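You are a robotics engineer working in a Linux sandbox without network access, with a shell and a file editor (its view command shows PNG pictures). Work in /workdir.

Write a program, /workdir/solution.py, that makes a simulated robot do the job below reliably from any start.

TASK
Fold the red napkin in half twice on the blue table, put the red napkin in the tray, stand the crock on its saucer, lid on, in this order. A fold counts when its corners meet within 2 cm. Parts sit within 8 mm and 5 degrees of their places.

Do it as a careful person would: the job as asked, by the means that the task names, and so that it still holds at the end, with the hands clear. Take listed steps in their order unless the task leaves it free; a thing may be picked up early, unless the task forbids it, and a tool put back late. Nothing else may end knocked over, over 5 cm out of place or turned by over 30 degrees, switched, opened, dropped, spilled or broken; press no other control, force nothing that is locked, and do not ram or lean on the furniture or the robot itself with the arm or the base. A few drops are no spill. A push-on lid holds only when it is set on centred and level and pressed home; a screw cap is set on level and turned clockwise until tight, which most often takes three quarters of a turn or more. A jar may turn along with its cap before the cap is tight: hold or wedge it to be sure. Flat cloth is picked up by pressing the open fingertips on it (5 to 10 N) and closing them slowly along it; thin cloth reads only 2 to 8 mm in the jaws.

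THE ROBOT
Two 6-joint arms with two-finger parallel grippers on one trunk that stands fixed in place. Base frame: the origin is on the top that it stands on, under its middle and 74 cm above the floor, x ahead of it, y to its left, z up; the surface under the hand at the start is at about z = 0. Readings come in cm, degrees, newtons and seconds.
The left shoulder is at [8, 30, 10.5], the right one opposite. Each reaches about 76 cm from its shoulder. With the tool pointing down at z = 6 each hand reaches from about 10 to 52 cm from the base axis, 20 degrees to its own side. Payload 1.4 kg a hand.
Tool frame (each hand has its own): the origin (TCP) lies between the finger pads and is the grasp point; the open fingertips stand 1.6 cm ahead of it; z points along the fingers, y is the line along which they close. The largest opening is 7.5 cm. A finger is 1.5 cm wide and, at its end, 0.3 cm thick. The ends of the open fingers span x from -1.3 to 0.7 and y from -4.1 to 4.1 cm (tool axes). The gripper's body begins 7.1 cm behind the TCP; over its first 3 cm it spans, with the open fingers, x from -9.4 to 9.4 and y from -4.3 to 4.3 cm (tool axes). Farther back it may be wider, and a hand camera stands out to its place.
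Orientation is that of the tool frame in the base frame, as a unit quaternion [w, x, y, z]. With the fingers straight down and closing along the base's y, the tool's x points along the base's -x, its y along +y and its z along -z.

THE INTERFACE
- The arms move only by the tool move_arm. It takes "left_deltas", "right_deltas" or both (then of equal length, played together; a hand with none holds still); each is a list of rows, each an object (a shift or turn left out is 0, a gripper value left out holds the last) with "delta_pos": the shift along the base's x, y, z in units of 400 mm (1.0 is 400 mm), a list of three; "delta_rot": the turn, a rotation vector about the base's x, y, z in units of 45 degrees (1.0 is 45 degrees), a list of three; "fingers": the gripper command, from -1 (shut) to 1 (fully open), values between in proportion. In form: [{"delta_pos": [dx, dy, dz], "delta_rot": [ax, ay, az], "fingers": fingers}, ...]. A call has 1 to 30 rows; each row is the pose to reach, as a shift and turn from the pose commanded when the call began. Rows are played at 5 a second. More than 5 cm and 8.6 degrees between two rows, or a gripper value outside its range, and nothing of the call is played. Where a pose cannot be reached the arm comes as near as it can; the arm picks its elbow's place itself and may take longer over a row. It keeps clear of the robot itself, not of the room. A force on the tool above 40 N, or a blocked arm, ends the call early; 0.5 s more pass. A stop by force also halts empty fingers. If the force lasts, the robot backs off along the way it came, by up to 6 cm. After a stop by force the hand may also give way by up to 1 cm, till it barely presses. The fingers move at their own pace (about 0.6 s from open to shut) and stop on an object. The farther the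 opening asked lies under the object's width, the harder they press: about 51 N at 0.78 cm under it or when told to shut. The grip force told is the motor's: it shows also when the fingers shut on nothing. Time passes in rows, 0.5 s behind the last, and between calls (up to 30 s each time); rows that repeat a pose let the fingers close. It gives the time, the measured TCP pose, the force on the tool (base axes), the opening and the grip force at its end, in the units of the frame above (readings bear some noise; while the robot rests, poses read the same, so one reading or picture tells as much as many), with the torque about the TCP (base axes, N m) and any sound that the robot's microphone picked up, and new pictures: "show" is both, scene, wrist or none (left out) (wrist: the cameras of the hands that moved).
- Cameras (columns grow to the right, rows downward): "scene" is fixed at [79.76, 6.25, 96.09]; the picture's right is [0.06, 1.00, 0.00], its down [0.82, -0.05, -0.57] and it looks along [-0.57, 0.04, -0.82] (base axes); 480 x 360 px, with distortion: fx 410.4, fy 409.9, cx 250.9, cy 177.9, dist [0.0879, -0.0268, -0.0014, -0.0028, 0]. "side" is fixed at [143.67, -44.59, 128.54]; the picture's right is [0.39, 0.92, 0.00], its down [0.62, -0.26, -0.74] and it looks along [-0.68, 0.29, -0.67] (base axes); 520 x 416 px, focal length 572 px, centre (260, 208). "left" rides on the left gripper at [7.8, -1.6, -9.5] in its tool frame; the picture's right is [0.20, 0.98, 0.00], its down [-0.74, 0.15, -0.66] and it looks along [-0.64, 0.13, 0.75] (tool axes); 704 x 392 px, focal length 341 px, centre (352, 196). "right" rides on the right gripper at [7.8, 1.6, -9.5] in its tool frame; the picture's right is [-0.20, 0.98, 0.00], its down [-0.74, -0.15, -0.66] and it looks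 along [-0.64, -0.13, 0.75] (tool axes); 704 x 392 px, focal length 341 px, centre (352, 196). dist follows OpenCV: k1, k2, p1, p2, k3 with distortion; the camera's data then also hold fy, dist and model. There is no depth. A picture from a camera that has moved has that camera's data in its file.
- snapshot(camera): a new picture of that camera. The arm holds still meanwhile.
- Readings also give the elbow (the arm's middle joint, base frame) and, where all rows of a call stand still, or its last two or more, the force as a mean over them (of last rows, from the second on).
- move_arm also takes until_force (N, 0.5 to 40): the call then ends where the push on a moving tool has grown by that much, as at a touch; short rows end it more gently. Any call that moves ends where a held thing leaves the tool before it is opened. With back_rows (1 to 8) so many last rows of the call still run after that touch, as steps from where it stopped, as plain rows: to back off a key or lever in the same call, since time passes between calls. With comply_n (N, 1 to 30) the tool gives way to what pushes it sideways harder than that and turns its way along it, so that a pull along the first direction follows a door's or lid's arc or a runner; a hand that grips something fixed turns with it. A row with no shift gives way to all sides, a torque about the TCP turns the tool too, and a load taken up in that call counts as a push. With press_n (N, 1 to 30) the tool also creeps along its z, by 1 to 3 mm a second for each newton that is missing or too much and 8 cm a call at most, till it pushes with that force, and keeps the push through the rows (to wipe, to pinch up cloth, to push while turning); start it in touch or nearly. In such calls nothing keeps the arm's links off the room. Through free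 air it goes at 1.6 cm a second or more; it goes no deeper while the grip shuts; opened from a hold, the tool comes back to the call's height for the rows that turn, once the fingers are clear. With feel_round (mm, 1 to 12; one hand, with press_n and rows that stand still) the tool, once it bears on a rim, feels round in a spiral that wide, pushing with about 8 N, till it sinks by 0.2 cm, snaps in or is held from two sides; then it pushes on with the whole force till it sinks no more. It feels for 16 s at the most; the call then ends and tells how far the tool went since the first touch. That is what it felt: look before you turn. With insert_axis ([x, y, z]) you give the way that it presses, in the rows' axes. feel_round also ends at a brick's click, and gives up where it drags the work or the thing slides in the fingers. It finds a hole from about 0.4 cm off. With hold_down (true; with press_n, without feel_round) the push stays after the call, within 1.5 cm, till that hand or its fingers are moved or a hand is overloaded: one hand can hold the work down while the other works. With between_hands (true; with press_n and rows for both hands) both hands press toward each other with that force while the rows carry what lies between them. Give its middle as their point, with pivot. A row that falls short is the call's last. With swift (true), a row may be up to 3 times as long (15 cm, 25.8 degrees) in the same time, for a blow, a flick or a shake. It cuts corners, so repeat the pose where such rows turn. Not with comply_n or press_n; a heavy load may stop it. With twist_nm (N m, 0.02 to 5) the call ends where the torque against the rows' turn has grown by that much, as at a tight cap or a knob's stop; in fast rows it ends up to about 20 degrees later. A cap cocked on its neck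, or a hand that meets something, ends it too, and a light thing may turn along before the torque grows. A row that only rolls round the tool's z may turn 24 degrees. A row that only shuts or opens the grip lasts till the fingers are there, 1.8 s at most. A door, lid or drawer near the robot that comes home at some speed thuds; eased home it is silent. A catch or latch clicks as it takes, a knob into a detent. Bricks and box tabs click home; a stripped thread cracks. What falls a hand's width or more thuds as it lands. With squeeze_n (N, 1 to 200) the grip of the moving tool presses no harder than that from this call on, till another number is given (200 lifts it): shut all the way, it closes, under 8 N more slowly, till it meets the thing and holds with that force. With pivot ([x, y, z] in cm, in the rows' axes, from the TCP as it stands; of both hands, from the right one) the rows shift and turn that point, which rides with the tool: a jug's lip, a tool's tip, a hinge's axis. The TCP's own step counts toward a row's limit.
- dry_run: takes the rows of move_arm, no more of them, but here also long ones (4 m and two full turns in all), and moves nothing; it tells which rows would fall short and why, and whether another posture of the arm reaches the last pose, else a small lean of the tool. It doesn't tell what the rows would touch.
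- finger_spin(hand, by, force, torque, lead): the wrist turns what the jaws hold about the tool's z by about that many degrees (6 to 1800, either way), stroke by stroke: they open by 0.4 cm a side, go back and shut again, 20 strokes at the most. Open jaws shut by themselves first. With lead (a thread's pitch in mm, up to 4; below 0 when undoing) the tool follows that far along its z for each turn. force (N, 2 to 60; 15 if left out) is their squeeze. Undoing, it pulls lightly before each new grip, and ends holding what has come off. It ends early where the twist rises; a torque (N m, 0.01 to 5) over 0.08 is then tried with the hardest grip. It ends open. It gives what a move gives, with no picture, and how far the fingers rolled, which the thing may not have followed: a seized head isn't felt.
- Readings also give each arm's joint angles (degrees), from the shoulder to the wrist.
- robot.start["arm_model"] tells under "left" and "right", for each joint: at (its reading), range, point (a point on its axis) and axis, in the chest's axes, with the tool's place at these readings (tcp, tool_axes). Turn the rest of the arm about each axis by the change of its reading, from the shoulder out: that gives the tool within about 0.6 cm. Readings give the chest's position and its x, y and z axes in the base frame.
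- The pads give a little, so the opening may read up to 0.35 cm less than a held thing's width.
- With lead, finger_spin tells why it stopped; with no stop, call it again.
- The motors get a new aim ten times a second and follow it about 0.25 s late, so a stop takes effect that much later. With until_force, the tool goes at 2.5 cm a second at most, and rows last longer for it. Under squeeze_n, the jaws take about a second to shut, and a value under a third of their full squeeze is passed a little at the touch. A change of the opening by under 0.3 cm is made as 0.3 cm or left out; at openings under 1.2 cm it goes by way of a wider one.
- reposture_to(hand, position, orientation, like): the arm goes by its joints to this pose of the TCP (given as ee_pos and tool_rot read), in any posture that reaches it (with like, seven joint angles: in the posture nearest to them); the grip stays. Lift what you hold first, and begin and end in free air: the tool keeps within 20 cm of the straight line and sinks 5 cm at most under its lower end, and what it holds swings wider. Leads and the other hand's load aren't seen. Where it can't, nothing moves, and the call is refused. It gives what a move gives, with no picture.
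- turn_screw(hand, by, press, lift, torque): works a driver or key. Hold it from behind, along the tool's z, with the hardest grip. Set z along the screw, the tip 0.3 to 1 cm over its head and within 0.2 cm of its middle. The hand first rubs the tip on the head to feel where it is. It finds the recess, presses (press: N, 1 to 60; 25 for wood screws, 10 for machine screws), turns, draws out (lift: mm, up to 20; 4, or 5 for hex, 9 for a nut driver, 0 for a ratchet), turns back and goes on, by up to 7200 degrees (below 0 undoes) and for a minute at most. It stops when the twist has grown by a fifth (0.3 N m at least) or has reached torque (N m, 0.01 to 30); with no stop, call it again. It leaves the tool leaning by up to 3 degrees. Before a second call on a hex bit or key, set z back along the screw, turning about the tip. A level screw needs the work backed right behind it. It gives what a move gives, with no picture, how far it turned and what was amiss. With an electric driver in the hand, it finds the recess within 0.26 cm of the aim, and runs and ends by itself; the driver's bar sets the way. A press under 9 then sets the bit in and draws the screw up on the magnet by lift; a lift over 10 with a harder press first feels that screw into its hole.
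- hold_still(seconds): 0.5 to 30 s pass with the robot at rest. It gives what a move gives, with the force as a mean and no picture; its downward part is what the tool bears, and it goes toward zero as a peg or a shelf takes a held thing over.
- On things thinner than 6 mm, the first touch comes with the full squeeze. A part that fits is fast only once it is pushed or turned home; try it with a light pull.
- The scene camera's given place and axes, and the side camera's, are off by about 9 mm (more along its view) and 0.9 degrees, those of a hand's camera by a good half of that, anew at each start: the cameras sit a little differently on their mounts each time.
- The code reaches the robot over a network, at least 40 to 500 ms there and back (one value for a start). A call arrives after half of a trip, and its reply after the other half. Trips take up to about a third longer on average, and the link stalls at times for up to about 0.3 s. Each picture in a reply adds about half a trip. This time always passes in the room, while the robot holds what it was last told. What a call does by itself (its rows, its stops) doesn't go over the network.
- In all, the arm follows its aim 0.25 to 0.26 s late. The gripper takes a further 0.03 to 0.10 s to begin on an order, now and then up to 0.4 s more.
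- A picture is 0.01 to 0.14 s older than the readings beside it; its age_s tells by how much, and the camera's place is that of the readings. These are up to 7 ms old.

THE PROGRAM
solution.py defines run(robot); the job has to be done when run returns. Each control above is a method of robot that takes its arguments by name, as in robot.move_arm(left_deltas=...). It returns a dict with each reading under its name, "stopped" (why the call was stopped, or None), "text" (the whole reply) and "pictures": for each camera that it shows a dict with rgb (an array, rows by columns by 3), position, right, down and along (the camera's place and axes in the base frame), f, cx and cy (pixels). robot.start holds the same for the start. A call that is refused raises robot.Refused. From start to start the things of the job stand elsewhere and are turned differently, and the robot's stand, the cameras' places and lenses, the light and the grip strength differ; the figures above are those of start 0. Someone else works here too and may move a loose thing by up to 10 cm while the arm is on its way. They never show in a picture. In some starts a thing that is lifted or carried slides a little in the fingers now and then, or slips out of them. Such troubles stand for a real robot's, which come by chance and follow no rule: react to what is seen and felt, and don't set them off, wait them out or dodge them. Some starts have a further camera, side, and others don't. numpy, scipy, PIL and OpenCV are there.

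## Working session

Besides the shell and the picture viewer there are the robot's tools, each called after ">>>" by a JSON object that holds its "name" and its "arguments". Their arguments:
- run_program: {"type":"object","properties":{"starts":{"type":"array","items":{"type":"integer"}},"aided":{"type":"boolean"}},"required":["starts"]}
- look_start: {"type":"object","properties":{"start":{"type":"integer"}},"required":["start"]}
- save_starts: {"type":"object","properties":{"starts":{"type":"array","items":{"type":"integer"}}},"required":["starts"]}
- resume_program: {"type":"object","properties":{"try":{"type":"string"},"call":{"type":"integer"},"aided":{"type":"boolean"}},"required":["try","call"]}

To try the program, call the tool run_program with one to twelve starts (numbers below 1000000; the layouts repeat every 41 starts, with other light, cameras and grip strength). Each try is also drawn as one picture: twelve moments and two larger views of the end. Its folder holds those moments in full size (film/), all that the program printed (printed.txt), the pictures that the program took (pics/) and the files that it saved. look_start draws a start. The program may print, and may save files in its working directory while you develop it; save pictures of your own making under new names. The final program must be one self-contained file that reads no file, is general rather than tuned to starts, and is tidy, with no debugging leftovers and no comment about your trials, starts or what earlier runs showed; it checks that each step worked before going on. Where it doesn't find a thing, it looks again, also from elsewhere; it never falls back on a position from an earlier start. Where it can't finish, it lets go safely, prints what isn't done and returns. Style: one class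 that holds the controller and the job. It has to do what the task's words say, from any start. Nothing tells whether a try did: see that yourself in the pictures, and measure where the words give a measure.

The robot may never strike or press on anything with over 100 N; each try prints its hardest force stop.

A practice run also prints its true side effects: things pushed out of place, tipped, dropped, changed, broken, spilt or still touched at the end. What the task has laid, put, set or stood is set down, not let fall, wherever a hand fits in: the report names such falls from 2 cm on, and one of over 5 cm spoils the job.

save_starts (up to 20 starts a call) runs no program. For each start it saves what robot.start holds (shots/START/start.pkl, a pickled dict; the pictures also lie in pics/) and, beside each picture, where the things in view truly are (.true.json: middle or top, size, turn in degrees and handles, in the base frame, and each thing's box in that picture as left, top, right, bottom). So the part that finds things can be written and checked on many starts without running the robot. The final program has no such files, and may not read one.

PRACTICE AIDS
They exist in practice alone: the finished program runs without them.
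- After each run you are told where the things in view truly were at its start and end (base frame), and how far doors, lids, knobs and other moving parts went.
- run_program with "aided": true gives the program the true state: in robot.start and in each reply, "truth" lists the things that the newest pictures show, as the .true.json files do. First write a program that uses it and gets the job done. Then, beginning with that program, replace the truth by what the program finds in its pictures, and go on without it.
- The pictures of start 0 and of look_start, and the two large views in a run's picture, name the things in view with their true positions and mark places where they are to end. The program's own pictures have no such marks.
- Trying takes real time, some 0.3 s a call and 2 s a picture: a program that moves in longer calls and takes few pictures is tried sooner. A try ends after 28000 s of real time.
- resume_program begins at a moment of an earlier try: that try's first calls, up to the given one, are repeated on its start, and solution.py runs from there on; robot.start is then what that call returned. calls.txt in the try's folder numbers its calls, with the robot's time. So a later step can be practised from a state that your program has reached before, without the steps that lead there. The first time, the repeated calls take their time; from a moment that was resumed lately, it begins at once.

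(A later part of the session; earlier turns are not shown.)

```bash
cd /workdir; ls; wc -l dev/*.py; cat dev/p6_fold.py
```

```text
__pycache__
dev
dev_bak014
dev_bak015
dev_bak016
dev_bak017
dev_bak018
dev_bak022
dev_bak024
pics
runs
shots
solution.py
start0
tmp
    93 dev/a_core.py
    93 dev/b_exp.py
   176 dev/dev_tail.py
     4 dev/main.py
   132 dev/p1_geom.py
   245 dev/p2_vision.py
   146 dev/p3_cloth.py
   409 dev/p4_base.py
   451 dev/p5_spread.py
   172 dev/p6_fold.py
   155 dev/p7_crock.py
    36 dev/p8_job.py
     2 dev/res.py
    26 dev/x1.py
    88 dev/x10.py
    92 dev/x11.py
    90 dev/x12.py
    40 dev/x13.py
    69 dev/x14.py
    48 dev/x15.py
   118 dev/x16.py
    47 dev/x2.py
    35 dev/x3.py
     4 dev/x4.py
    89 dev/x5.py
   100 dev/x6.py
    51 dev/x7.py
    34 dev/x8.py
    76 dev/x9.py
    43 dev/xh.py
  3164 total

    # ------------------------------------------------------------ folding

    WIDE, LEAN, LOW, EDGE, TILT, CORNER, FIRMER = 6.5, 55, 2.0, 6.5, 50, 2, 0.55

    def landing(self, end, way, R, length):
        """Fingertip poses, leaning more and more from the turn R, that sweep a length of hanging cloth along a way to an end."""
        way, end = vec(*way, 0), vec(*end, self.level(end))
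        stops = ((length + 7, length + 1.5, 0), (0.6 * length, length - 3.5, 0.5), (length / 4, 0.38 * length, 0.9), (0, self.LOW, 1))
        return [(end - back * way + z * UP, turn(np.cross(UP, way), share * self.LEAN) @ R) for back, z, share in stops]

    def strain(self, landings):
        """By how many degrees the arms must turn the tools away from these fingertip poses; much more if they are barred."""
        total = 0
        for stop in list(zip(*landings.values()))[::3]:
            arms = {h: body(h, REST[h]) for h in HANDS}
            for hand, (p, R) in zip(landings, stop):
                q = self.posture(hand, p - 1.6 * R[:, 2], R)
                if q is None:
                    return 999
                arms[hand] = body(hand, q)
                total += np.linalg.norm(rotvec(self.true(hand, q)[1] @ R.T)) + 40 * max(0, 1.5 - gap(arms[hand][6:], self.crockery()))
            total += 20 * max(0, APART - gap(*arms.values()))
        return total

    def lay(self, landings):
        """Lift the napkin till it hangs, lay it down through these poses and let it go."""
        self.carry({h: [(vec(*self.tip(h)[:2], stops[0][0][2] + 3), self.pose(h)[1]), (stops[0][0] + 3 * UP, stops[0][1])]
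                    for h, stops in landings.items()}, step=3.0, rest=3)
        self.carry(landings, step=2.2)
        self.release(list(landings))

    def release(self, hands):
        self.let_go(hands, 3.0)

    def folded(self, middle, ahead, length, height):
        """The outline and the corners of the folded napkin."""
        shape = self.map_napkin(HANDS, ring(middle, 0.4 * length + 4, height), sharp=6.0)
        return shape, corners(shape, ahead)

    def check(self, shape, box, length):
        if np.abs(sides(box) - (SIDE / 2, length, SIDE / 2, length)).max() > 1.3 or ragged(shape.rim, box) > 1.0:
            raise Unfinished("the napkin's corners do not meet")

    def halving_grips(self, box):
        """Grips with both fingers on the cloth at the two ends of the flat napkin's middle line; or None."""
        def grip(hand, other):
            R = self.stance(hand, points[hand], across, self.WIDE, other, askew=0, slant=15 * unit(box.mean(0) - points[hand]))
            return None if R is None else Grip(points[hand], R, np.zeros(2))
        ends = np.array([box[0] + box[1], box[2] + box[3]]) / 2
        along, across = square_to(ends, box[0] - box[1])
        points = dict(zip(HANDS, ends + np.outer((-2.4, 2.4), along) + 0.25 * across))
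        return self.both(grip)

    def awkward(self, hand, points):
        return np.maximum(0, np.abs(np.linalg.norm(points - BASE[hand], axis=-1) - 35) - 8).sum()

    def end_grip(self, start, end):
        """The hand and the grip with which the side between the corners start is carried to the corners end; or None."""
        way, middles = square_to(start, end[0] - start[0])[1], np.mean([start, end], axis=1)
        for hand in sorted(HANDS, key=lambda h: self.awkward(h, middles)):
            rested = REST[OTHER[hand]]
            grip = self.edge_grip(hand, middles[0], way, self.EDGE, 2, other=rested, askew=10)
            if grip and self.stance(hand, middles[1] - 5 * way, way, 3.0, rested, askew=10) is not None:
                return hand, grip
        return None

    def best_place(self, boxes, costs):
        """Which of these places suits the doubled napkin best for its second fold, from either end if that can be."""
        def cost(n):
            room = min(self.clearance(border(boxes[n])).min(), self.margin(boxes[n]) + 1)
            crossing, middles = boxes[n][list(NEAR)].mean(0), ends_of(boxes[n]).mean(1)
            reach = min(self.awkward(h, middles) for h in HANDS) + self.awkward(self.bearer(crossing), crossing)
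            return costs[n] + 3 * max(0, 3.5 - room) + 9 * max(0, 0.5 - room) + reach
        for enough in (all, any):
            for n in sorted(range(len(boxes)), key=cost)[:14]:
                if costs[n] < 100 and enough(self.end_grip(*ends_of(boxes[n])[::step]) for step in (1, -1)):
                    return n
        raise Unfinished("there is no place within reach for the doubled napkin")

    def fold_once(self, flat, square, grips):
        """Lift the flat napkin by its middle line, so that its halves hang together, and lay it down.

        Its corners then, and how far the lower layer stands out at the left and the right end.
        """
        line, ahead = grips["left"].point - grips["right"].point, self.axes[:2, 0]
        span, spin = np.linalg.norm(line) + 0.6, turn(UP, heading(self.axes[:, 1]) - heading(line))
        places = [(u, v) for u in range(-13, 3, 3) for v in range(-6, 7, 3)]
        boxes = [np.array([self.at(u + a, v + b * SIDE / 2, 0, "left")[:2] for a, b in ((13, 1), (-2.7, 1), (-2.7, -1), (13, -1))])
                 for u, v in places]
        landings = [{h: self.landing(self.at(u, v + side * span / 2, 0, "left")[:2], -ahead, spin @ grips[h].turn, 13)
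                     for h, side in zip(HANDS, (1, -1))} for u, v in places]
        n = self.best_place(boxes, [self.strain(stops) / 5 for stops in landings])
        self.pinch(grips, self.WIDE, within=0.15, firmer=self.FIRMER)
        if min(map(self.width, HANDS)) <= 0.11:
            raise Unfinished("the napkin could not be pinched")
        self.lay(landings[n])
        shape, box = self.folded(boxes[n].mean(0), ahead, SIDE, 0.6)
        self.check(shape, box, SIDE)
        return box, [(stripes(shape, box, *ks) - stripes(flat, square, *ks) + 0.6) % CHECK - 0.6 for ks in ((0, 1), (3, 2))]

    def carry_over(self, hand, spot, start, end):
        """Carry the side between the corners start, pinched at a spot, over to that between the corners end."""
        way = square_to(start + end, end.mean(0) - start.mean(0))[1]
        goal = end[0] + (square_to(start, way) @ (spot - start[0]) * (1, -1) + (0.4, 0.15)) @ square_to(end, way)
        axis, half = np.cross(UP, vec(*way, 0)), np.linalg.norm(goal - spot) / 2
        x = axis * np.sign(self.pose(hand)[1][:, 0] @ axis)
        stops = [(vec(*(spot + s * (goal - spot)), max(z * half, 2.3)), aligned(x, turn(axis, self.TILT * s) @ -UP))
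                 for s, z in ((0.2, 0.45), (0.5, 0.9), (0.75, 0.52), (0.9, 0.25), (1, 0))]
        self.carry({hand: stops}, step=2.2)
        R = self.true(hand, self.aimed(hand))[1]
        self.settle({hand: (stops[-1][0] - 1.6 * R[:, 2], R)}, tries=2)
        self.release([hand])

    def fold_again(self, box, proud):
        """Carry one end of the doubled napkin over to the other; its corners then, the open one first.

        The lower layer has the longer way round the new fold, so the end at which it stands out is carried.
        """
        for _ in range(3):
            for step in (1, -1) if proud[0] > proud[1] else (-1, 1):
                start, end = ends_of(box)[::step]
                found = self.end_grip(start, end)
                if found:
                    break
            else:
                raise Unfinished("the doubled napkin is out of reach")
            hand, grip = found
            self.rest(OTHER[hand])
            spot = self.pinch({hand: grip}, self.EDGE, within=0.15)[hand][:2]
            if 0.25 < self.width(hand) < 0.6:
                self.carry_over(hand, spot, start, end)
                return self.quartered(end.mean(0) - SIDE / 4 * grip.way, end[0], 1.0)
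            self.let_go([hand])
            box = self.folded(box.mean(0), box[0] - box[1], SIDE, 0.6)[1]
        raise Unfinished("the doubled napkin could not be pinched")

    def quartered(self, middle, corner, height):
        """Check the twice folded napkin; its corners, the open one first."""
        shape, box = self.folded(middle, corner - middle, SIDE / 2, height)
        box = np.roll(box, -np.linalg.norm(box - corner, axis=1).argmin(), 0)
        self.loose = box[0]
        self.check(shape, box, SIDE / 2)
        return box

    def bearer(self, point):
        """The hand that best reaches both a point and the tray."""
        return min(HANDS, key=lambda h: max(np.linalg.norm(point - BASE[h]) + 4, np.linalg.norm(self.places["tray"][:2] - BASE[h])))

    def to_tray(self, box):
        """Take the quartered napkin by the corner where its folds cross and lay it in the middle of the tray."""
        hand = self.bearer(box[2])
        self.rest(OTHER[hand])
        self.locate("tray", hand)
        tray, k = self.places["tray"], self.CORNER
        grip = self.edge_grip(hand, box[k] + 0.5 * diagonal(box, k), diagonal(box, k), 6.5, 3, other=REST[OTHER[hand]], askew=20)
        if grip is None:
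            raise Unfinished("the folded napkin is out of reach")
        options = []
        for way in (turn(UP, tray[2] + 45 + 90 * n)[:2, 0] for n in range(4)):
            spin = wrap(heading(way) - heading(-grip.way))
            stops = self.landing(tray[:2] + 6 * way, way, turn(UP, spin) @ grip.turn, 17)
            options.append((self.strain({hand: stops}) + abs(spin) / 5, len(options), stops, way))
        _, _, stops, way = min(options)
        self.pinch({hand: grip}, 6.5)
        if self.width(hand) <= 0.11:
            raise Unfinished("the folded napkin could not be pinched")
        self.lay({hand: stops})
        box = self.quartered(tray[:2], tray[:2] + (11, 0, -11)[k] * way, 1.6)
        if distance_to("tray", tray, box).max() > -0.6:
            raise Unfinished("the napkin did not get into the tray")
        return box
```

```bash
cd /workdir; cat dev/p5_spread.py
```

```text
    # ------------------------------------------------------------ room on the table

    def clearance(self, xy, things=STUFF):
        """Level distance from points to the nearest of these things or part of the robot's stand."""
        gaps = [distance_to(n, self.places[n], xy) for n in things] + [np.linalg.norm(xy, axis=-1) - 6]
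        for hand in HANDS:
            local = np.abs(xy - BASE[hand]) - (4.5, 10)
            gaps.append(np.linalg.norm(np.maximum(local, 0), axis=-1) + np.minimum(local.max(-1), 0))
        return np.min(gaps, axis=0)

    def crockery(self):
        """The crock and the lid as balls."""
        return np.array([[*self.places["crock"][:2], 2, 6.5], [*self.places["lid"][:2], 0, 4.5]])

    def room(self, things):
        """The coarse map's points, and their distance from these things and the table's edge."""
        xy = plane(MAP_ORIGIN, MAP_STEP, MAP_SHAPE, 0)[..., :2]
        room = np.minimum(self.clearance(xy, things), self.inside + 1.5)
        return xy, np.where((self.inside > -1) & (xy[..., 0] > 0), room, -50).astype(np.float32)

    def margin(self, xy):
        """How far the outermost of these points lies inside the table's edge."""
        return sample(self.inside, (np.reshape(xy, (-1, 2)) - MAP_ORIGIN)[:, ::-1] / MAP_STEP + 0.5, -1).min()

    def best_zone(self, things):
        """Merit, middle and turn of the best square among these things on which to lay the napkin out."""
        xy, room = self.room(things)
        grid = (np.indices((91, 91)) - 45.0).transpose(1, 2, 0) * MAP_STEP
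        best = (-np.inf,)
        for angle in range(-50, 51, 5):
            axes = turn(UP, angle)[:2, :2]
            score = cv2.erode(room, (np.abs(grid @ axes).max(2) <= SIDE / 2).astype(np.uint8))
            score = np.minimum(score, 4) + 2 * np.minimum(score, 0)
            for hand, side in zip(HANDS, (1, -1)):
                near, far = (np.linalg.norm(xy + axes @ (u, 14 * side) - BASE[hand], axis=2) for u in (-14, 14))
                score = score - 0.1 * np.maximum(far - 46, 0) - 0.7 * np.maximum(np.maximum(near, far) - 57, 0)
                score = score - 0.25 * np.maximum(18 - near, 0)
                arm = xy + axes @ (-14, 14 * side) - BASE[hand]
                along = np.clip(-(arm @ BASE[hand]) / (arm ** 2).sum(2).clip(1), 0, 1)
                score = score - 0.4 * np.maximum(16 - np.linalg.norm(BASE[hand] + along[..., None] * arm, axis=2), 0)
            best = max(best, (score.max() - abs(angle) / 15, *xy[np.unravel_index(score.argmax(), score.shape)], angle))
        return best

    def plan_zone(self):
        """Choose that square; the things that have to make way for it."""
        options = []
        for movable in ((), ("lid",), ("crock",), ("lid", "crock")):
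            merit, *zone = self.best_zone([n for n in STUFF if n not in movable])
            options.append((merit - 4 * len(movable), zone, movable))
            if max(options)[0] > 3 - 4 * max(1, len(movable)):
                break
        merit, zone, movable = max(options)
        self.middle, self.axes = vec(*zone[:2], 0), turn(UP, zone[2])
        self.near = min(HANDS, key=lambda h: np.linalg.norm(self.middle[:2] - BASE[h]))
        self.far = OTHER[self.near]
        return movable

    def at(self, ahead, aside, z, hand):
        """A point given from the middle of that square; aside counts toward this hand's side."""
        return self.middle + self.axes @ vec(ahead, aside if hand == "left" else -aside, z)

    # ------------------------------------------------------------ handling cloth

    def hidden(self, camera):
        """Balls of the arms that stand between a camera and the table."""
        return [ball for h in HANDS for ball in body(h, self.angles(h) + self.errors[h][:6])[:6 if h == camera else None]
                if h != camera or ball[2] < 15]

    def map_napkin(self, hands, guess, matters=None, sharp=3.2):
        """Picture the napkin, which should lie about a ring of points, till its outline is known where it matters."""
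        points = plane(guess.mean(0)[:2] - CELL * CELLS / 2, CELL, (CELLS, CELLS), guess[0, 2])
        evidence, red = np.zeros((2, CELLS, CELLS)), np.zeros((CELLS, CELLS))
        used = {h: [] for h in hands}
        wanted = guess
        for k in range(4):
            hand = min(hands, key=lambda h: np.linalg.norm(wanted.mean(0)[:2] - BASE[h]) + 12 * len(used[h]))
            used[hand].append(self.lookout(hand, wanted, 0.0, used[hand]))
            views = self.visit({hand: used[hand][-1]}, 0.0)
            if not k:
                views.append(self.look("scene"))
                self.watch(views[-1])
            for view in views:
                new = cloth_evidence(view, points, self.hidden(view["name"]))
                evidence, red = np.maximum(evidence, new[:2]), np.where(new[0] > evidence[0], new[2], red)
            mask = silhouette(*evidence)
            if mask.sum() * CELL ** 2 > 30:
                edge = cv2.morphologyEx(mask, cv2.MORPH_GRADIENT, np.ones((7, 7), np.uint8)) > 0
                wanted = points[edge & (evidence.max(0) < sharp)]
                wanted = wanted[matters(wanted[:, :2])] if matters else wanted
                if len(wanted) < 40:
                    break
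        if mask.sum() * CELL ** 2 <= 30:
            raise Unfinished("the napkin is not to be seen")
        self.places["napkin"] = points[mask > 0].mean(0)
        return shape_of(points[..., :2], mask, red)

    def stance(self, hand, point, across, opening, other=None, askew=90, roll=0, overhang=-0.3, slant=(0, 0)):
        """The tool's turn for a pinch at a point, closing as nearly along a direction as it can; or None."""
        others = body(OTHER[hand], self.aimed(OTHER[hand]) if other is None else other)
        options = []
        for step in range(0, 360, 10):
            yaw, off = heading(across) + 90 + step, abs(wrap(step, 180))
            fingers = point + np.outer((-1, 1), turn(UP, yaw)[:2, 1]) * opening / 2
            rim = distance_to("tray", self.places["tray"], np.vstack([fingers, fingers + 1.2 * turn(UP, yaw)[:2, 0]]))
            room = min(self.clearance(fingers, RIMS).min() - 1, self.margin(fingers) + overhang, max(rim.min() - 0.9, -rim.max() - 1.8))
            cost = off / 20 + abs(wrap(yaw - heading(point - BASE[hand]) - roll)) / 100 + 3 * max(0, 1.0 - room)
            if off <= askew and room > 0.3:
                options += [(cost + abs(lean - turn(UP, yaw)[:2, 0] @ slant) / 15, yaw, lean) for lean in range(-30, 41, 5)]
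        for cost, yaw, lean in sorted(options):
            R = tool(yaw, lean)
            low, high = (self.exactly(hand, vec(*point, z) - 1.6 * R[:, 2], R) for z in (-1, 4))
            if low is not None and high is not None and gap(low, others) > APART and gap(low[6:-1], self.crockery()) > 0.5:
                return R
        return None

    def edge_grip(self, hand, edge, way, opening, layers=1, **options):
        """The grip with one finger on the cloth and one on the table beside its edge; or None."""
        point = edge + opening / 4 * way
        R = self.stance(hand, point, way, opening, **options)
        return None if R is None else Grip(point, dipped(R, -6.5 * (layers + 2 * math.hypot(*R[:2, 2])) / opening * way), way)

    def both(self, grip):
        """Grips for the two hands at once, by a function of a hand and the other's posture; or None."""
        grips, other = {}, REST[self.near]
        for hand in (self.far, self.near):
            grips[hand] = grip(hand, other)
            if grips[hand] is None:
                return None
            other = self.command(hand, vec(*grips[hand].point, 1.5), grips[hand].turn)
        return grips

    def nudge(self, shifts, step=2.5, **options):
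        """Shift the hands' aims, keeping what settle() has made up for."""
        ways = {}
        for hand, shift in shifts.items():
            p, R = self.true(hand, self.aimed(hand))
            ways[hand] = [(p + shift, R)]
        return self.glide(ways, step=step, **options)

    def tip(self, hand):
        p, R = self.pose(hand)
        return p + 1.6 * R[:, 2]

    def level(self, xy):
        """Height of what lies under a point: the table or the tray's floor."""
        return 0.6 if distance_to("tray", self.places["tray"], xy[:2]) < 0 else 0.0

    def press(self, grips, opening, within=0.3, firmer=0.0):
        """Set the fingertips down at each hand's point and turn, and press; how far they were sent below the touch."""
        # A leaning finger touches with its edge and slides ahead; the arm gives, which raises the finger farther from its base.
        touch = {h: vec(*(xy - 1.5 * R[:2, 2]), self.level(xy) + 0.5 * abs(R[2, 0])) for h, (xy, R, _) in grips.items()}
        turns = {h: dipped(R, (1.1 + 2 * firmer) * unit(xy - BASE[h])) for h, (xy, R, _) in grips.items()}
        above = lambda z: {h: (touch[h] + z * UP - 1.6 * R[:, 2], R) for h, R in turns.items()}
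        self.swing({h: self.command(h, *self.within_reach(h, *pose)) for h, pose in above(9).items()}, {h: opening for h in grips})
        self.glide({h: [pose] for h, pose in above(2.5).items()}, step=3.0)
        self.settle(above(2.5), within, tries=2)
        if any(np.linalg.norm((self.tip(h) - touch[h])[:2]) > 1.2 for h in grips):
            self.nudge({h: 7 * UP for h in grips})
            raise Unfinished("a hand did not get to the napkin")
        depth = {h: 0.3 + firmer + 0.024 * np.linalg.norm(grip.point - BASE[h]) for h, grip in grips.items()}
        self.nudge({h: (touch[h][2] - depth[h] - self.tip(h)[2]) * UP for h in grips}, step=0.8)
        more = {h: min(0.7, (10 - self.state[h + "_force"][2]) / 8) for h in grips if self.state[h + "_force"][2] < 7}
        if more:
            self.nudge({h: -d * UP for h, d in more.items()})
        return {h: d + more.get(h, 0) for h, d in depth.items()}

    def slide(self, grips, widths, share=0.5):
        """Take the pressed fingers through these openings while the one farther into the cloth stays; where that one is."""
        tracks, spots = {}, {}
        for hand, grip in grips.items():
            p, R = self.true(hand, self.aimed(hand))
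            inner = R[:, 1] * np.sign(R[:2, 1] @ grip.way) * (1, 1, 0)
            spots[hand] = self.tip(hand) + self.jaws[hand] / 2 * inner
            q, tracks[hand] = self.aimed(hand), []
            for width in widths:
                ahead = self.posture(hand, p + share * (self.jaws[hand] - width) * inner, R)
                q = q if ahead is None or np.abs(ahead - q).max() > 6.5 else ahead
                tracks[hand].append(q)
        self.play(tracks, {h: widths for h in grips})
        return spots

    def pinch(self, grips, opening, **options):
        """Press the open fingertips on the cloth, shut them slowly and lift a little; where the cloth was taken."""
        depth = self.press(grips, opening, **options)
        self.holding.update(grips)
        spots = self.slide(grips, np.r_[np.linspace(opening, 1.3, math.ceil((opening - 1.3) / 1.1) + 1)[1:], 0, 0, 0])
        self.nudge({h: vec(*grip.way, 2.5 + depth[h]) for h, grip in grips.items()})
        return spots

    def holds(self, hand):
        return self.jaws[hand] == 0 and self.width(hand) > 0.04

    def let_go(self, hands, opening=4.0):
        """Open, draw the fingers back and make sure that no cloth has stayed on them."""
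        low = {h: self.pose(h) for h in hands}
        ways = {h: [(p - 4 * R[:, 2] + z * UP, R) for z in (0, 5)] for h, (p, R) in low.items()}
        self.holding.difference_update(hands)
        for attempt in range(4):
            self.hold({h: opening for h in hands})
            self.glide({h: [self.within_reach(h, *pose) for pose in ways[h]] for h in hands}, step=3.0)
            self.hold({h: 0 for h in hands})
            hands = [h for h in hands if self.holds(h)]
            if not hands:
                return
            self.glide({h: [(low[h][0] + UP, low[h][1])] for h in hands}, step=3.0)
            opening = (1.5, 7.5, 4.0, 4.0)[attempt]
        raise Unfinished("the napkin clings to a finger")

    def carry(self, ways, step=4.0, rest=0):
        """Take the fingertips that hold the napkin through these points, each with the tool's turn if the arm reaches so."""
        poses = {h: [] for h in ways}
        for stop in zip(*ways.values()):
            shift = self.leeway([(h, p - 1.6 * R[:, 2], R) for h, (p, R) in zip(ways, stop)])
            for hand, (p, R) in zip(ways, stop):
                R = self.true(hand, self.command(hand, p + shift - 1.6 * R[:, 2], R))[1]
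                poses[hand].append((p + shift - 1.6 * R[:, 2], R))
        self.glide(poses, step=step, rest=rest)
        if self.state["stopped"] or not all(map(self.holds, ways)):
            raise Unfinished("the napkin slipped out of the fingers")

    def radial(self, hand, p, lean=15):
        return tool(heading(p[:2] - BASE[hand]), lean)

    def put_down(self):
        """Lower whatever the hands may still hold of the napkin onto the table, and clear them."""
        hands = sorted(self.holding)
        idle = [h for h in HANDS if h not in hands]
        if idle:
            self.nudge({h: max(0.1, 10 - self.tip(h)[2]) * UP for h in idle})
            self.rest(*idle)
        if hands:
            if max(self.tip(h)[2] for h in hands) > 7:
                ends = {h: self.at(-5, 11, 3, h) for h in hands}
                self.glide({h: [(p + 1.6 * UP, self.radial(h, p))] for h, p in ends.items()})
            self.let_go(hands)

    # ------------------------------------------------------------ laying the napkin out

    def take(self, hand, shape, merit, inset=0.0, missed=0, **options):
        """Pinch the napkin at, or so far inside, the best tip of its outline that can be got at; where it is held."""
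        for opening, layers in ((4.0, 1), (5.0, 1.8), (6.0, 2.5), (4.5, 0.7), (7.0, 2.0))[missed:]:
            score = merit(shape.rim) + 6 * pointed(shape)
            for _ in range(12):
                tip = shape.rim[score.argmax()]
                way = inward(shape, tip)
                grip = self.edge_grip(hand, tip + inset * way, way, opening, 0 if inset else layers, **options)
                if grip:
                    break
                score[np.linalg.norm(shape.rim - tip, axis=1) < 3] -= 100
            else:
                break
            spot = self.pinch({hand: grip}, opening)[hand]
            if self.width(hand) > 0.11:
                return spot
            self.let_go([hand])
            shape = self.map_napkin([hand], ring(tip, 8, 0.3), lambda xy: np.linalg.norm(xy - tip, axis=1) < 9)
        raise Unfinished("the napkin could not be pinched")

    def stretch(self, middle, turns, span):
        """Draw the hands apart until the cloth between them is taut; the span at which it is."""
        while True:
            self.carry({h: [(middle + self.axes[:, 1] * side * span / 2, turns[h])] for h, side in zip(HANDS, (1, -1))}, rest=1)
            got = (self.tip("left") - self.tip("right")) @ self.axes[:, 1]
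            if span - got > 2.5 or span > 39.5:
                return got
            span += 4.5

    def lay_out(self, square=False):
        """Lift the napkin with both hands and lay it on the table toward the robot; how far apart they hold it.

        If they hold two neighbouring corners squarely, the tools turn with the cloth, so that its edge stays straight.
        """
        def pair(ahead, z, span):
            edge = max(12, span / 2)
            return {self.far: self.at(ahead, edge, z, self.far), self.near: self.at(ahead, edge - span, z, self.far)}

        def turns(slope):
            if not square:
                return {h: self.radial(h, self.at(-5, 12, 0, h)) for h in HANDS}
            down, across = turn(self.axes[:, 1], slope) @ self.axes[:, 0], {h: self.middle - self.at(0, 1, 0, h) for h in HANDS}
            return {h: aligned(sense[h] * (across[h] - down), -UP) for h in HANDS}

        def through(*stops, **options):
            self.carry({h: [(pair(ahead, z, span)[h], turns(slope)[h]) for ahead, z, slope in stops] for h in HANDS}, **options)
        tips = {h: self.tip(h) for h in HANDS}
        sense = {h: np.sign(self.pose(h)[1][:, 0] @ (tips[OTHER[h]] - tips[h])) for h in HANDS}
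        span = np.linalg.norm((tips["left"] - tips["right"])[:2])
        raised = pair(4, 33, span - 2)
        self.carry({h: [(vec(*(0.96 * tips[h] + 0.04 * tips[OTHER[h]])[:2], 16), self.pose(h)[1]), (raised[h], turns(90)[h])]
                    for h in HANDS})
        span = self.stretch(sum(raised.values()) / 2, turns(90), span + 2) + 0.3
        deep, low = (29, 1.5) if span < 33 else (25, 3.5)
        first, last = deep - 5, -13.5
        while np.linalg.norm(pair(first, 0, span)[self.far][:2] - BASE[self.far]) > 71:
            first -= 1
        last += max(0, self.leeway([(h, p + 1.6 * UP, turns(0)[h]) for h, p in pair(last, low, span).items()])[0])
        through((first, deep + 3, 90), rest=3)
        # Unless it is to stay, the far side is drawn in further, to where it is easily pinched.
        rise = 0 if square else 2 * max(0, last + deep - 11)
        through((first - 3, deep - 1, 80), (last + 9, 8 + rise / 2, 40), (last, low + rise, 0), (last, low, 0), step=3.0)
        return span

    def lift_heap(self, hand, shape):
        """Take the napkin by a part that sticks out or, if it is folded, by its top layer, and let it hang."""
        def merit(rim):
            cramped = 3 * np.maximum(4 - np.abs(self.clearance(rim)), 0)
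            reach = np.linalg.norm(rim - BASE[hand], axis=1)
            return np.linalg.norm(rim - rim.mean(0), axis=1) - cramped - np.maximum(np.abs(reach - 36) - 16, 0)
        self.rest(OTHER[hand])
        loose, self.loose = self.loose, None
        if loose is None:
            here = self.take(hand, shape, merit)
        else:
            here = self.take(hand, shape, lambda rim: -np.linalg.norm(rim - loose, axis=1), inset=2.8)
        self.carry({hand: [(vec(*(0.8 * here + 0.2 * self.middle)[:2], 30), self.radial(hand, here))]})

    def draw_out(self, shape):
        """Let the heap hang from one hand and trail it on the table; the other hand takes the corner that hung lowest."""
        near, far = self.near, self.far
        if np.linalg.norm(shape.rim - BASE[near], axis=1).min() > 50:
            self.lift_heap(far, shape)
            self.carry({far: [(p, self.radial(far, self.middle)) for p in (self.at(0, 12, 42, far), self.at(0, -3, 4, far))]})
            self.let_go([far])
            self.rest(far)
            shape = self.map_napkin([near], ring(self.middle, 12, 0.3))
        self.lift_heap(near, shape)
        top, end = self.at(2, 24, 40, far), self.at(-4, -20, 9, far)
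        self.carry({near: [(p, self.radial(near, top)) for p in (self.at(2, 10, 45, far), top)]}, rest=3)
        self.carry({near: [(end, tool(0.6 * heading(top - end) + 0.4 * heading(end[:2] - BASE[near]), 25))]})
        way = unit((top - end)[:2])
        shape = self.map_napkin([far], ring(self.at(0, 5, 0, far), 9, 0.3), lambda xy: (xy - end[:2]) @ way > 12)
        self.take(far, shape, lambda rim: rim @ way)

    def take_next(self, shape, way):
        """With the free hand take the corner, one side's length from the held one, that lies farthest along a way."""
        held = self.tip(self.far)[:2]

        def merit(rim):
            return rim @ way - 3 * np.maximum(np.abs(np.linalg.norm(rim - held, axis=1) - 26.5) - 5, 0)
        self.take(self.near, shape, merit)

    def side_corners(self, shape, ks):
        """The tips of the outline at two corners, if they are a side's length apart with straight cloth between; else None."""
        box = corners(shape, self.axes[:, 0])
        a, b = box[list(ks)]
        along = unit(a - b)
        edge = shape.rim[np.abs((shape.rim - a) @ (-along[1], along[0])) < 8]
        if abs(np.linalg.norm(a - b) - SIDE) < 2.5 and blunt(shape, (a, b)).max() < 2.8 and ragged(edge, box) < 2 and shape.area > 550:
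            return {"left": nearest(shape.rim, a), "right": nearest(shape.rim, b)}
        return None

    def open_out(self):
        """Lay the napkin out from both hands, going from corner to corner till it hangs by one of its sides."""
        ahead = self.axes[:2, 0]
        for again in (True, True, True, False):
            span = self.lay_out()
            self.let_go([self.near])
            held = self.tip(self.far)[:2]
            shape = self.map_napkin([self.near], ring(self.at(6, 0, 0, self.far), 15, 0.3), lambda xy: (xy - held) @ ahead > 10)
            if not again or (span < SIDE + 3 or shape.area > 700) and self.side_corners(shape, FAR):
                break
            self.take_next(shape, ahead)
        self.let_go([self.far])

    def side_grips(self, shape, tips):
        """Grips on two neighbouring corners, rolled so that the tools can turn with the cloth; or None."""
        return self.both(lambda h, other: self.edge_grip(h, tips[h], inward(shape, tips[h]), 4.0, other=other,
                                                         askew=50, roll=self.roll(h)))

    def roll(self, hand):
        return math.copysign(90, (self.at(0, 14, 0, hand)[:2] - BASE[hand]) @ self.axes[:2, 1])

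    def take_side(self, grips):
        """Take two neighbouring corners, one with each hand; where they are held."""
        spots = self.pinch(grips, 4.0, within=0.2)
        for hand in [h for h in HANDS if self.width(h) <= 0.11]:
            self.let_go([hand])
            point = grips[hand].point
            shape = self.map_napkin([hand], ring(point, 8, 0.3), lambda xy: np.linalg.norm(xy - point, axis=1) < 9)
            spots[hand] = self.take(hand, shape, lambda rim: -np.linalg.norm(rim - point, axis=1), missed=1, roll=self.roll(hand))
        return spots

    def stroke(self, grips):
        """One finger of each hand holds the cloth down while the other slides out toward its edge."""
        self.rest(*[h for h in HANDS if h not in grips])
        depth = self.press(grips, 1.3)
        self.slide(grips, np.linspace(1.3, 7.0, 6)[1:], share=0.65)
        self.nudge({h: (6 + depth[h]) * UP for h in grips})

    def smooth(self, box, ks):
        """Stroke these corners flat, two at once if the hands reach."""
        def grip(hand, k, other):
            corner = box[k] + 0.7 * diagonal(box, k)
            for angle in (0, 20, -20, 40, -40):
                way = turn(UP, angle)[:2, :2] @ diagonal(box, k)
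                R = self.stance(hand, corner + 0.5 * way, way, 6.0, other, askew=10, overhang=9)
                if R is not None and self.margin(corner + 3.3 * way) > 0.8:
                    return Grip(corner + 3.5 * way, dipped(R, 1.8 * way), way)
            return None
        grips = len(ks) == 2 and self.both(lambda h, other: grip(h, ks[HANDS.index(h)], other))
        if grips:
            return self.stroke(grips)
        for k in ks:
            for hand in sorted(HANDS, key=lambda h: abs(np.linalg.norm(box[k] - BASE[h]) - 36)):
                found = grip(hand, k, REST[OTHER[hand]])
                if found:
                    self.stroke({hand: found})
                    break

    def lies_flat(self, shape, box):
        return np.abs(sides(box) - SIDE).max() < 1.5 and blunt(shape, box).max() < 2.6 and ragged(shape.rim, box) < 1.6

    def spread(self):
        """Lay the napkin out flat; its outline, its corners and the grips for its first fold."""
        guess, order, strokes = ring(self.places["napkin"], 11, 0.3), [FAR, NEAR], 0
        for _ in range(16):
            shape = self.map_napkin(HANDS, guess)
            if self.disturbed:
                self.make_room()
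                continue
            box, guess = corners(shape, self.axes[:, 0]), ring(self.middle, 19, 0.3)
            halving = self.lies_flat(shape, box) and self.halving_grips(box)
            if halving:
                curled = blunt(shape, box) > (1.0, 1.4, 9)[strokes]
                if not curled.any():
                    return shape, box, halving
                for ks in (FAR, NEAR):
                    self.smooth(box, [k for k in ks if curled[k]])
                strokes += 1
                continue
            strokes = 0
            tips = {ks: self.side_corners(shape, ks) for ks in order}
            grips = {ks: tips[ks] and self.side_grips(shape, tips[ks]) for ks in order}
            if any(grips.values()):
                order.sort(key=lambda ks: not grips[ks])
                self.take_side(grips[order[0]])
                self.lay_out(square=True)
                self.let_go(HANDS, 3.0)
                order.reverse()
                continue
            if shape.area > 650:
                across = unit((self.at(0, -1, 0, self.far) - self.middle)[:2])
                self.rest(self.near)
                self.take(self.far, shape, lambda rim: rim @ (0.5 * self.axes[:2, 0] - across))
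                self.take_next(shape, across)
            else:
                self.draw_out(shape)
            self.open_out()
            order = [FAR, NEAR]
        raise Unfinished("the napkin would not lie flat")
```

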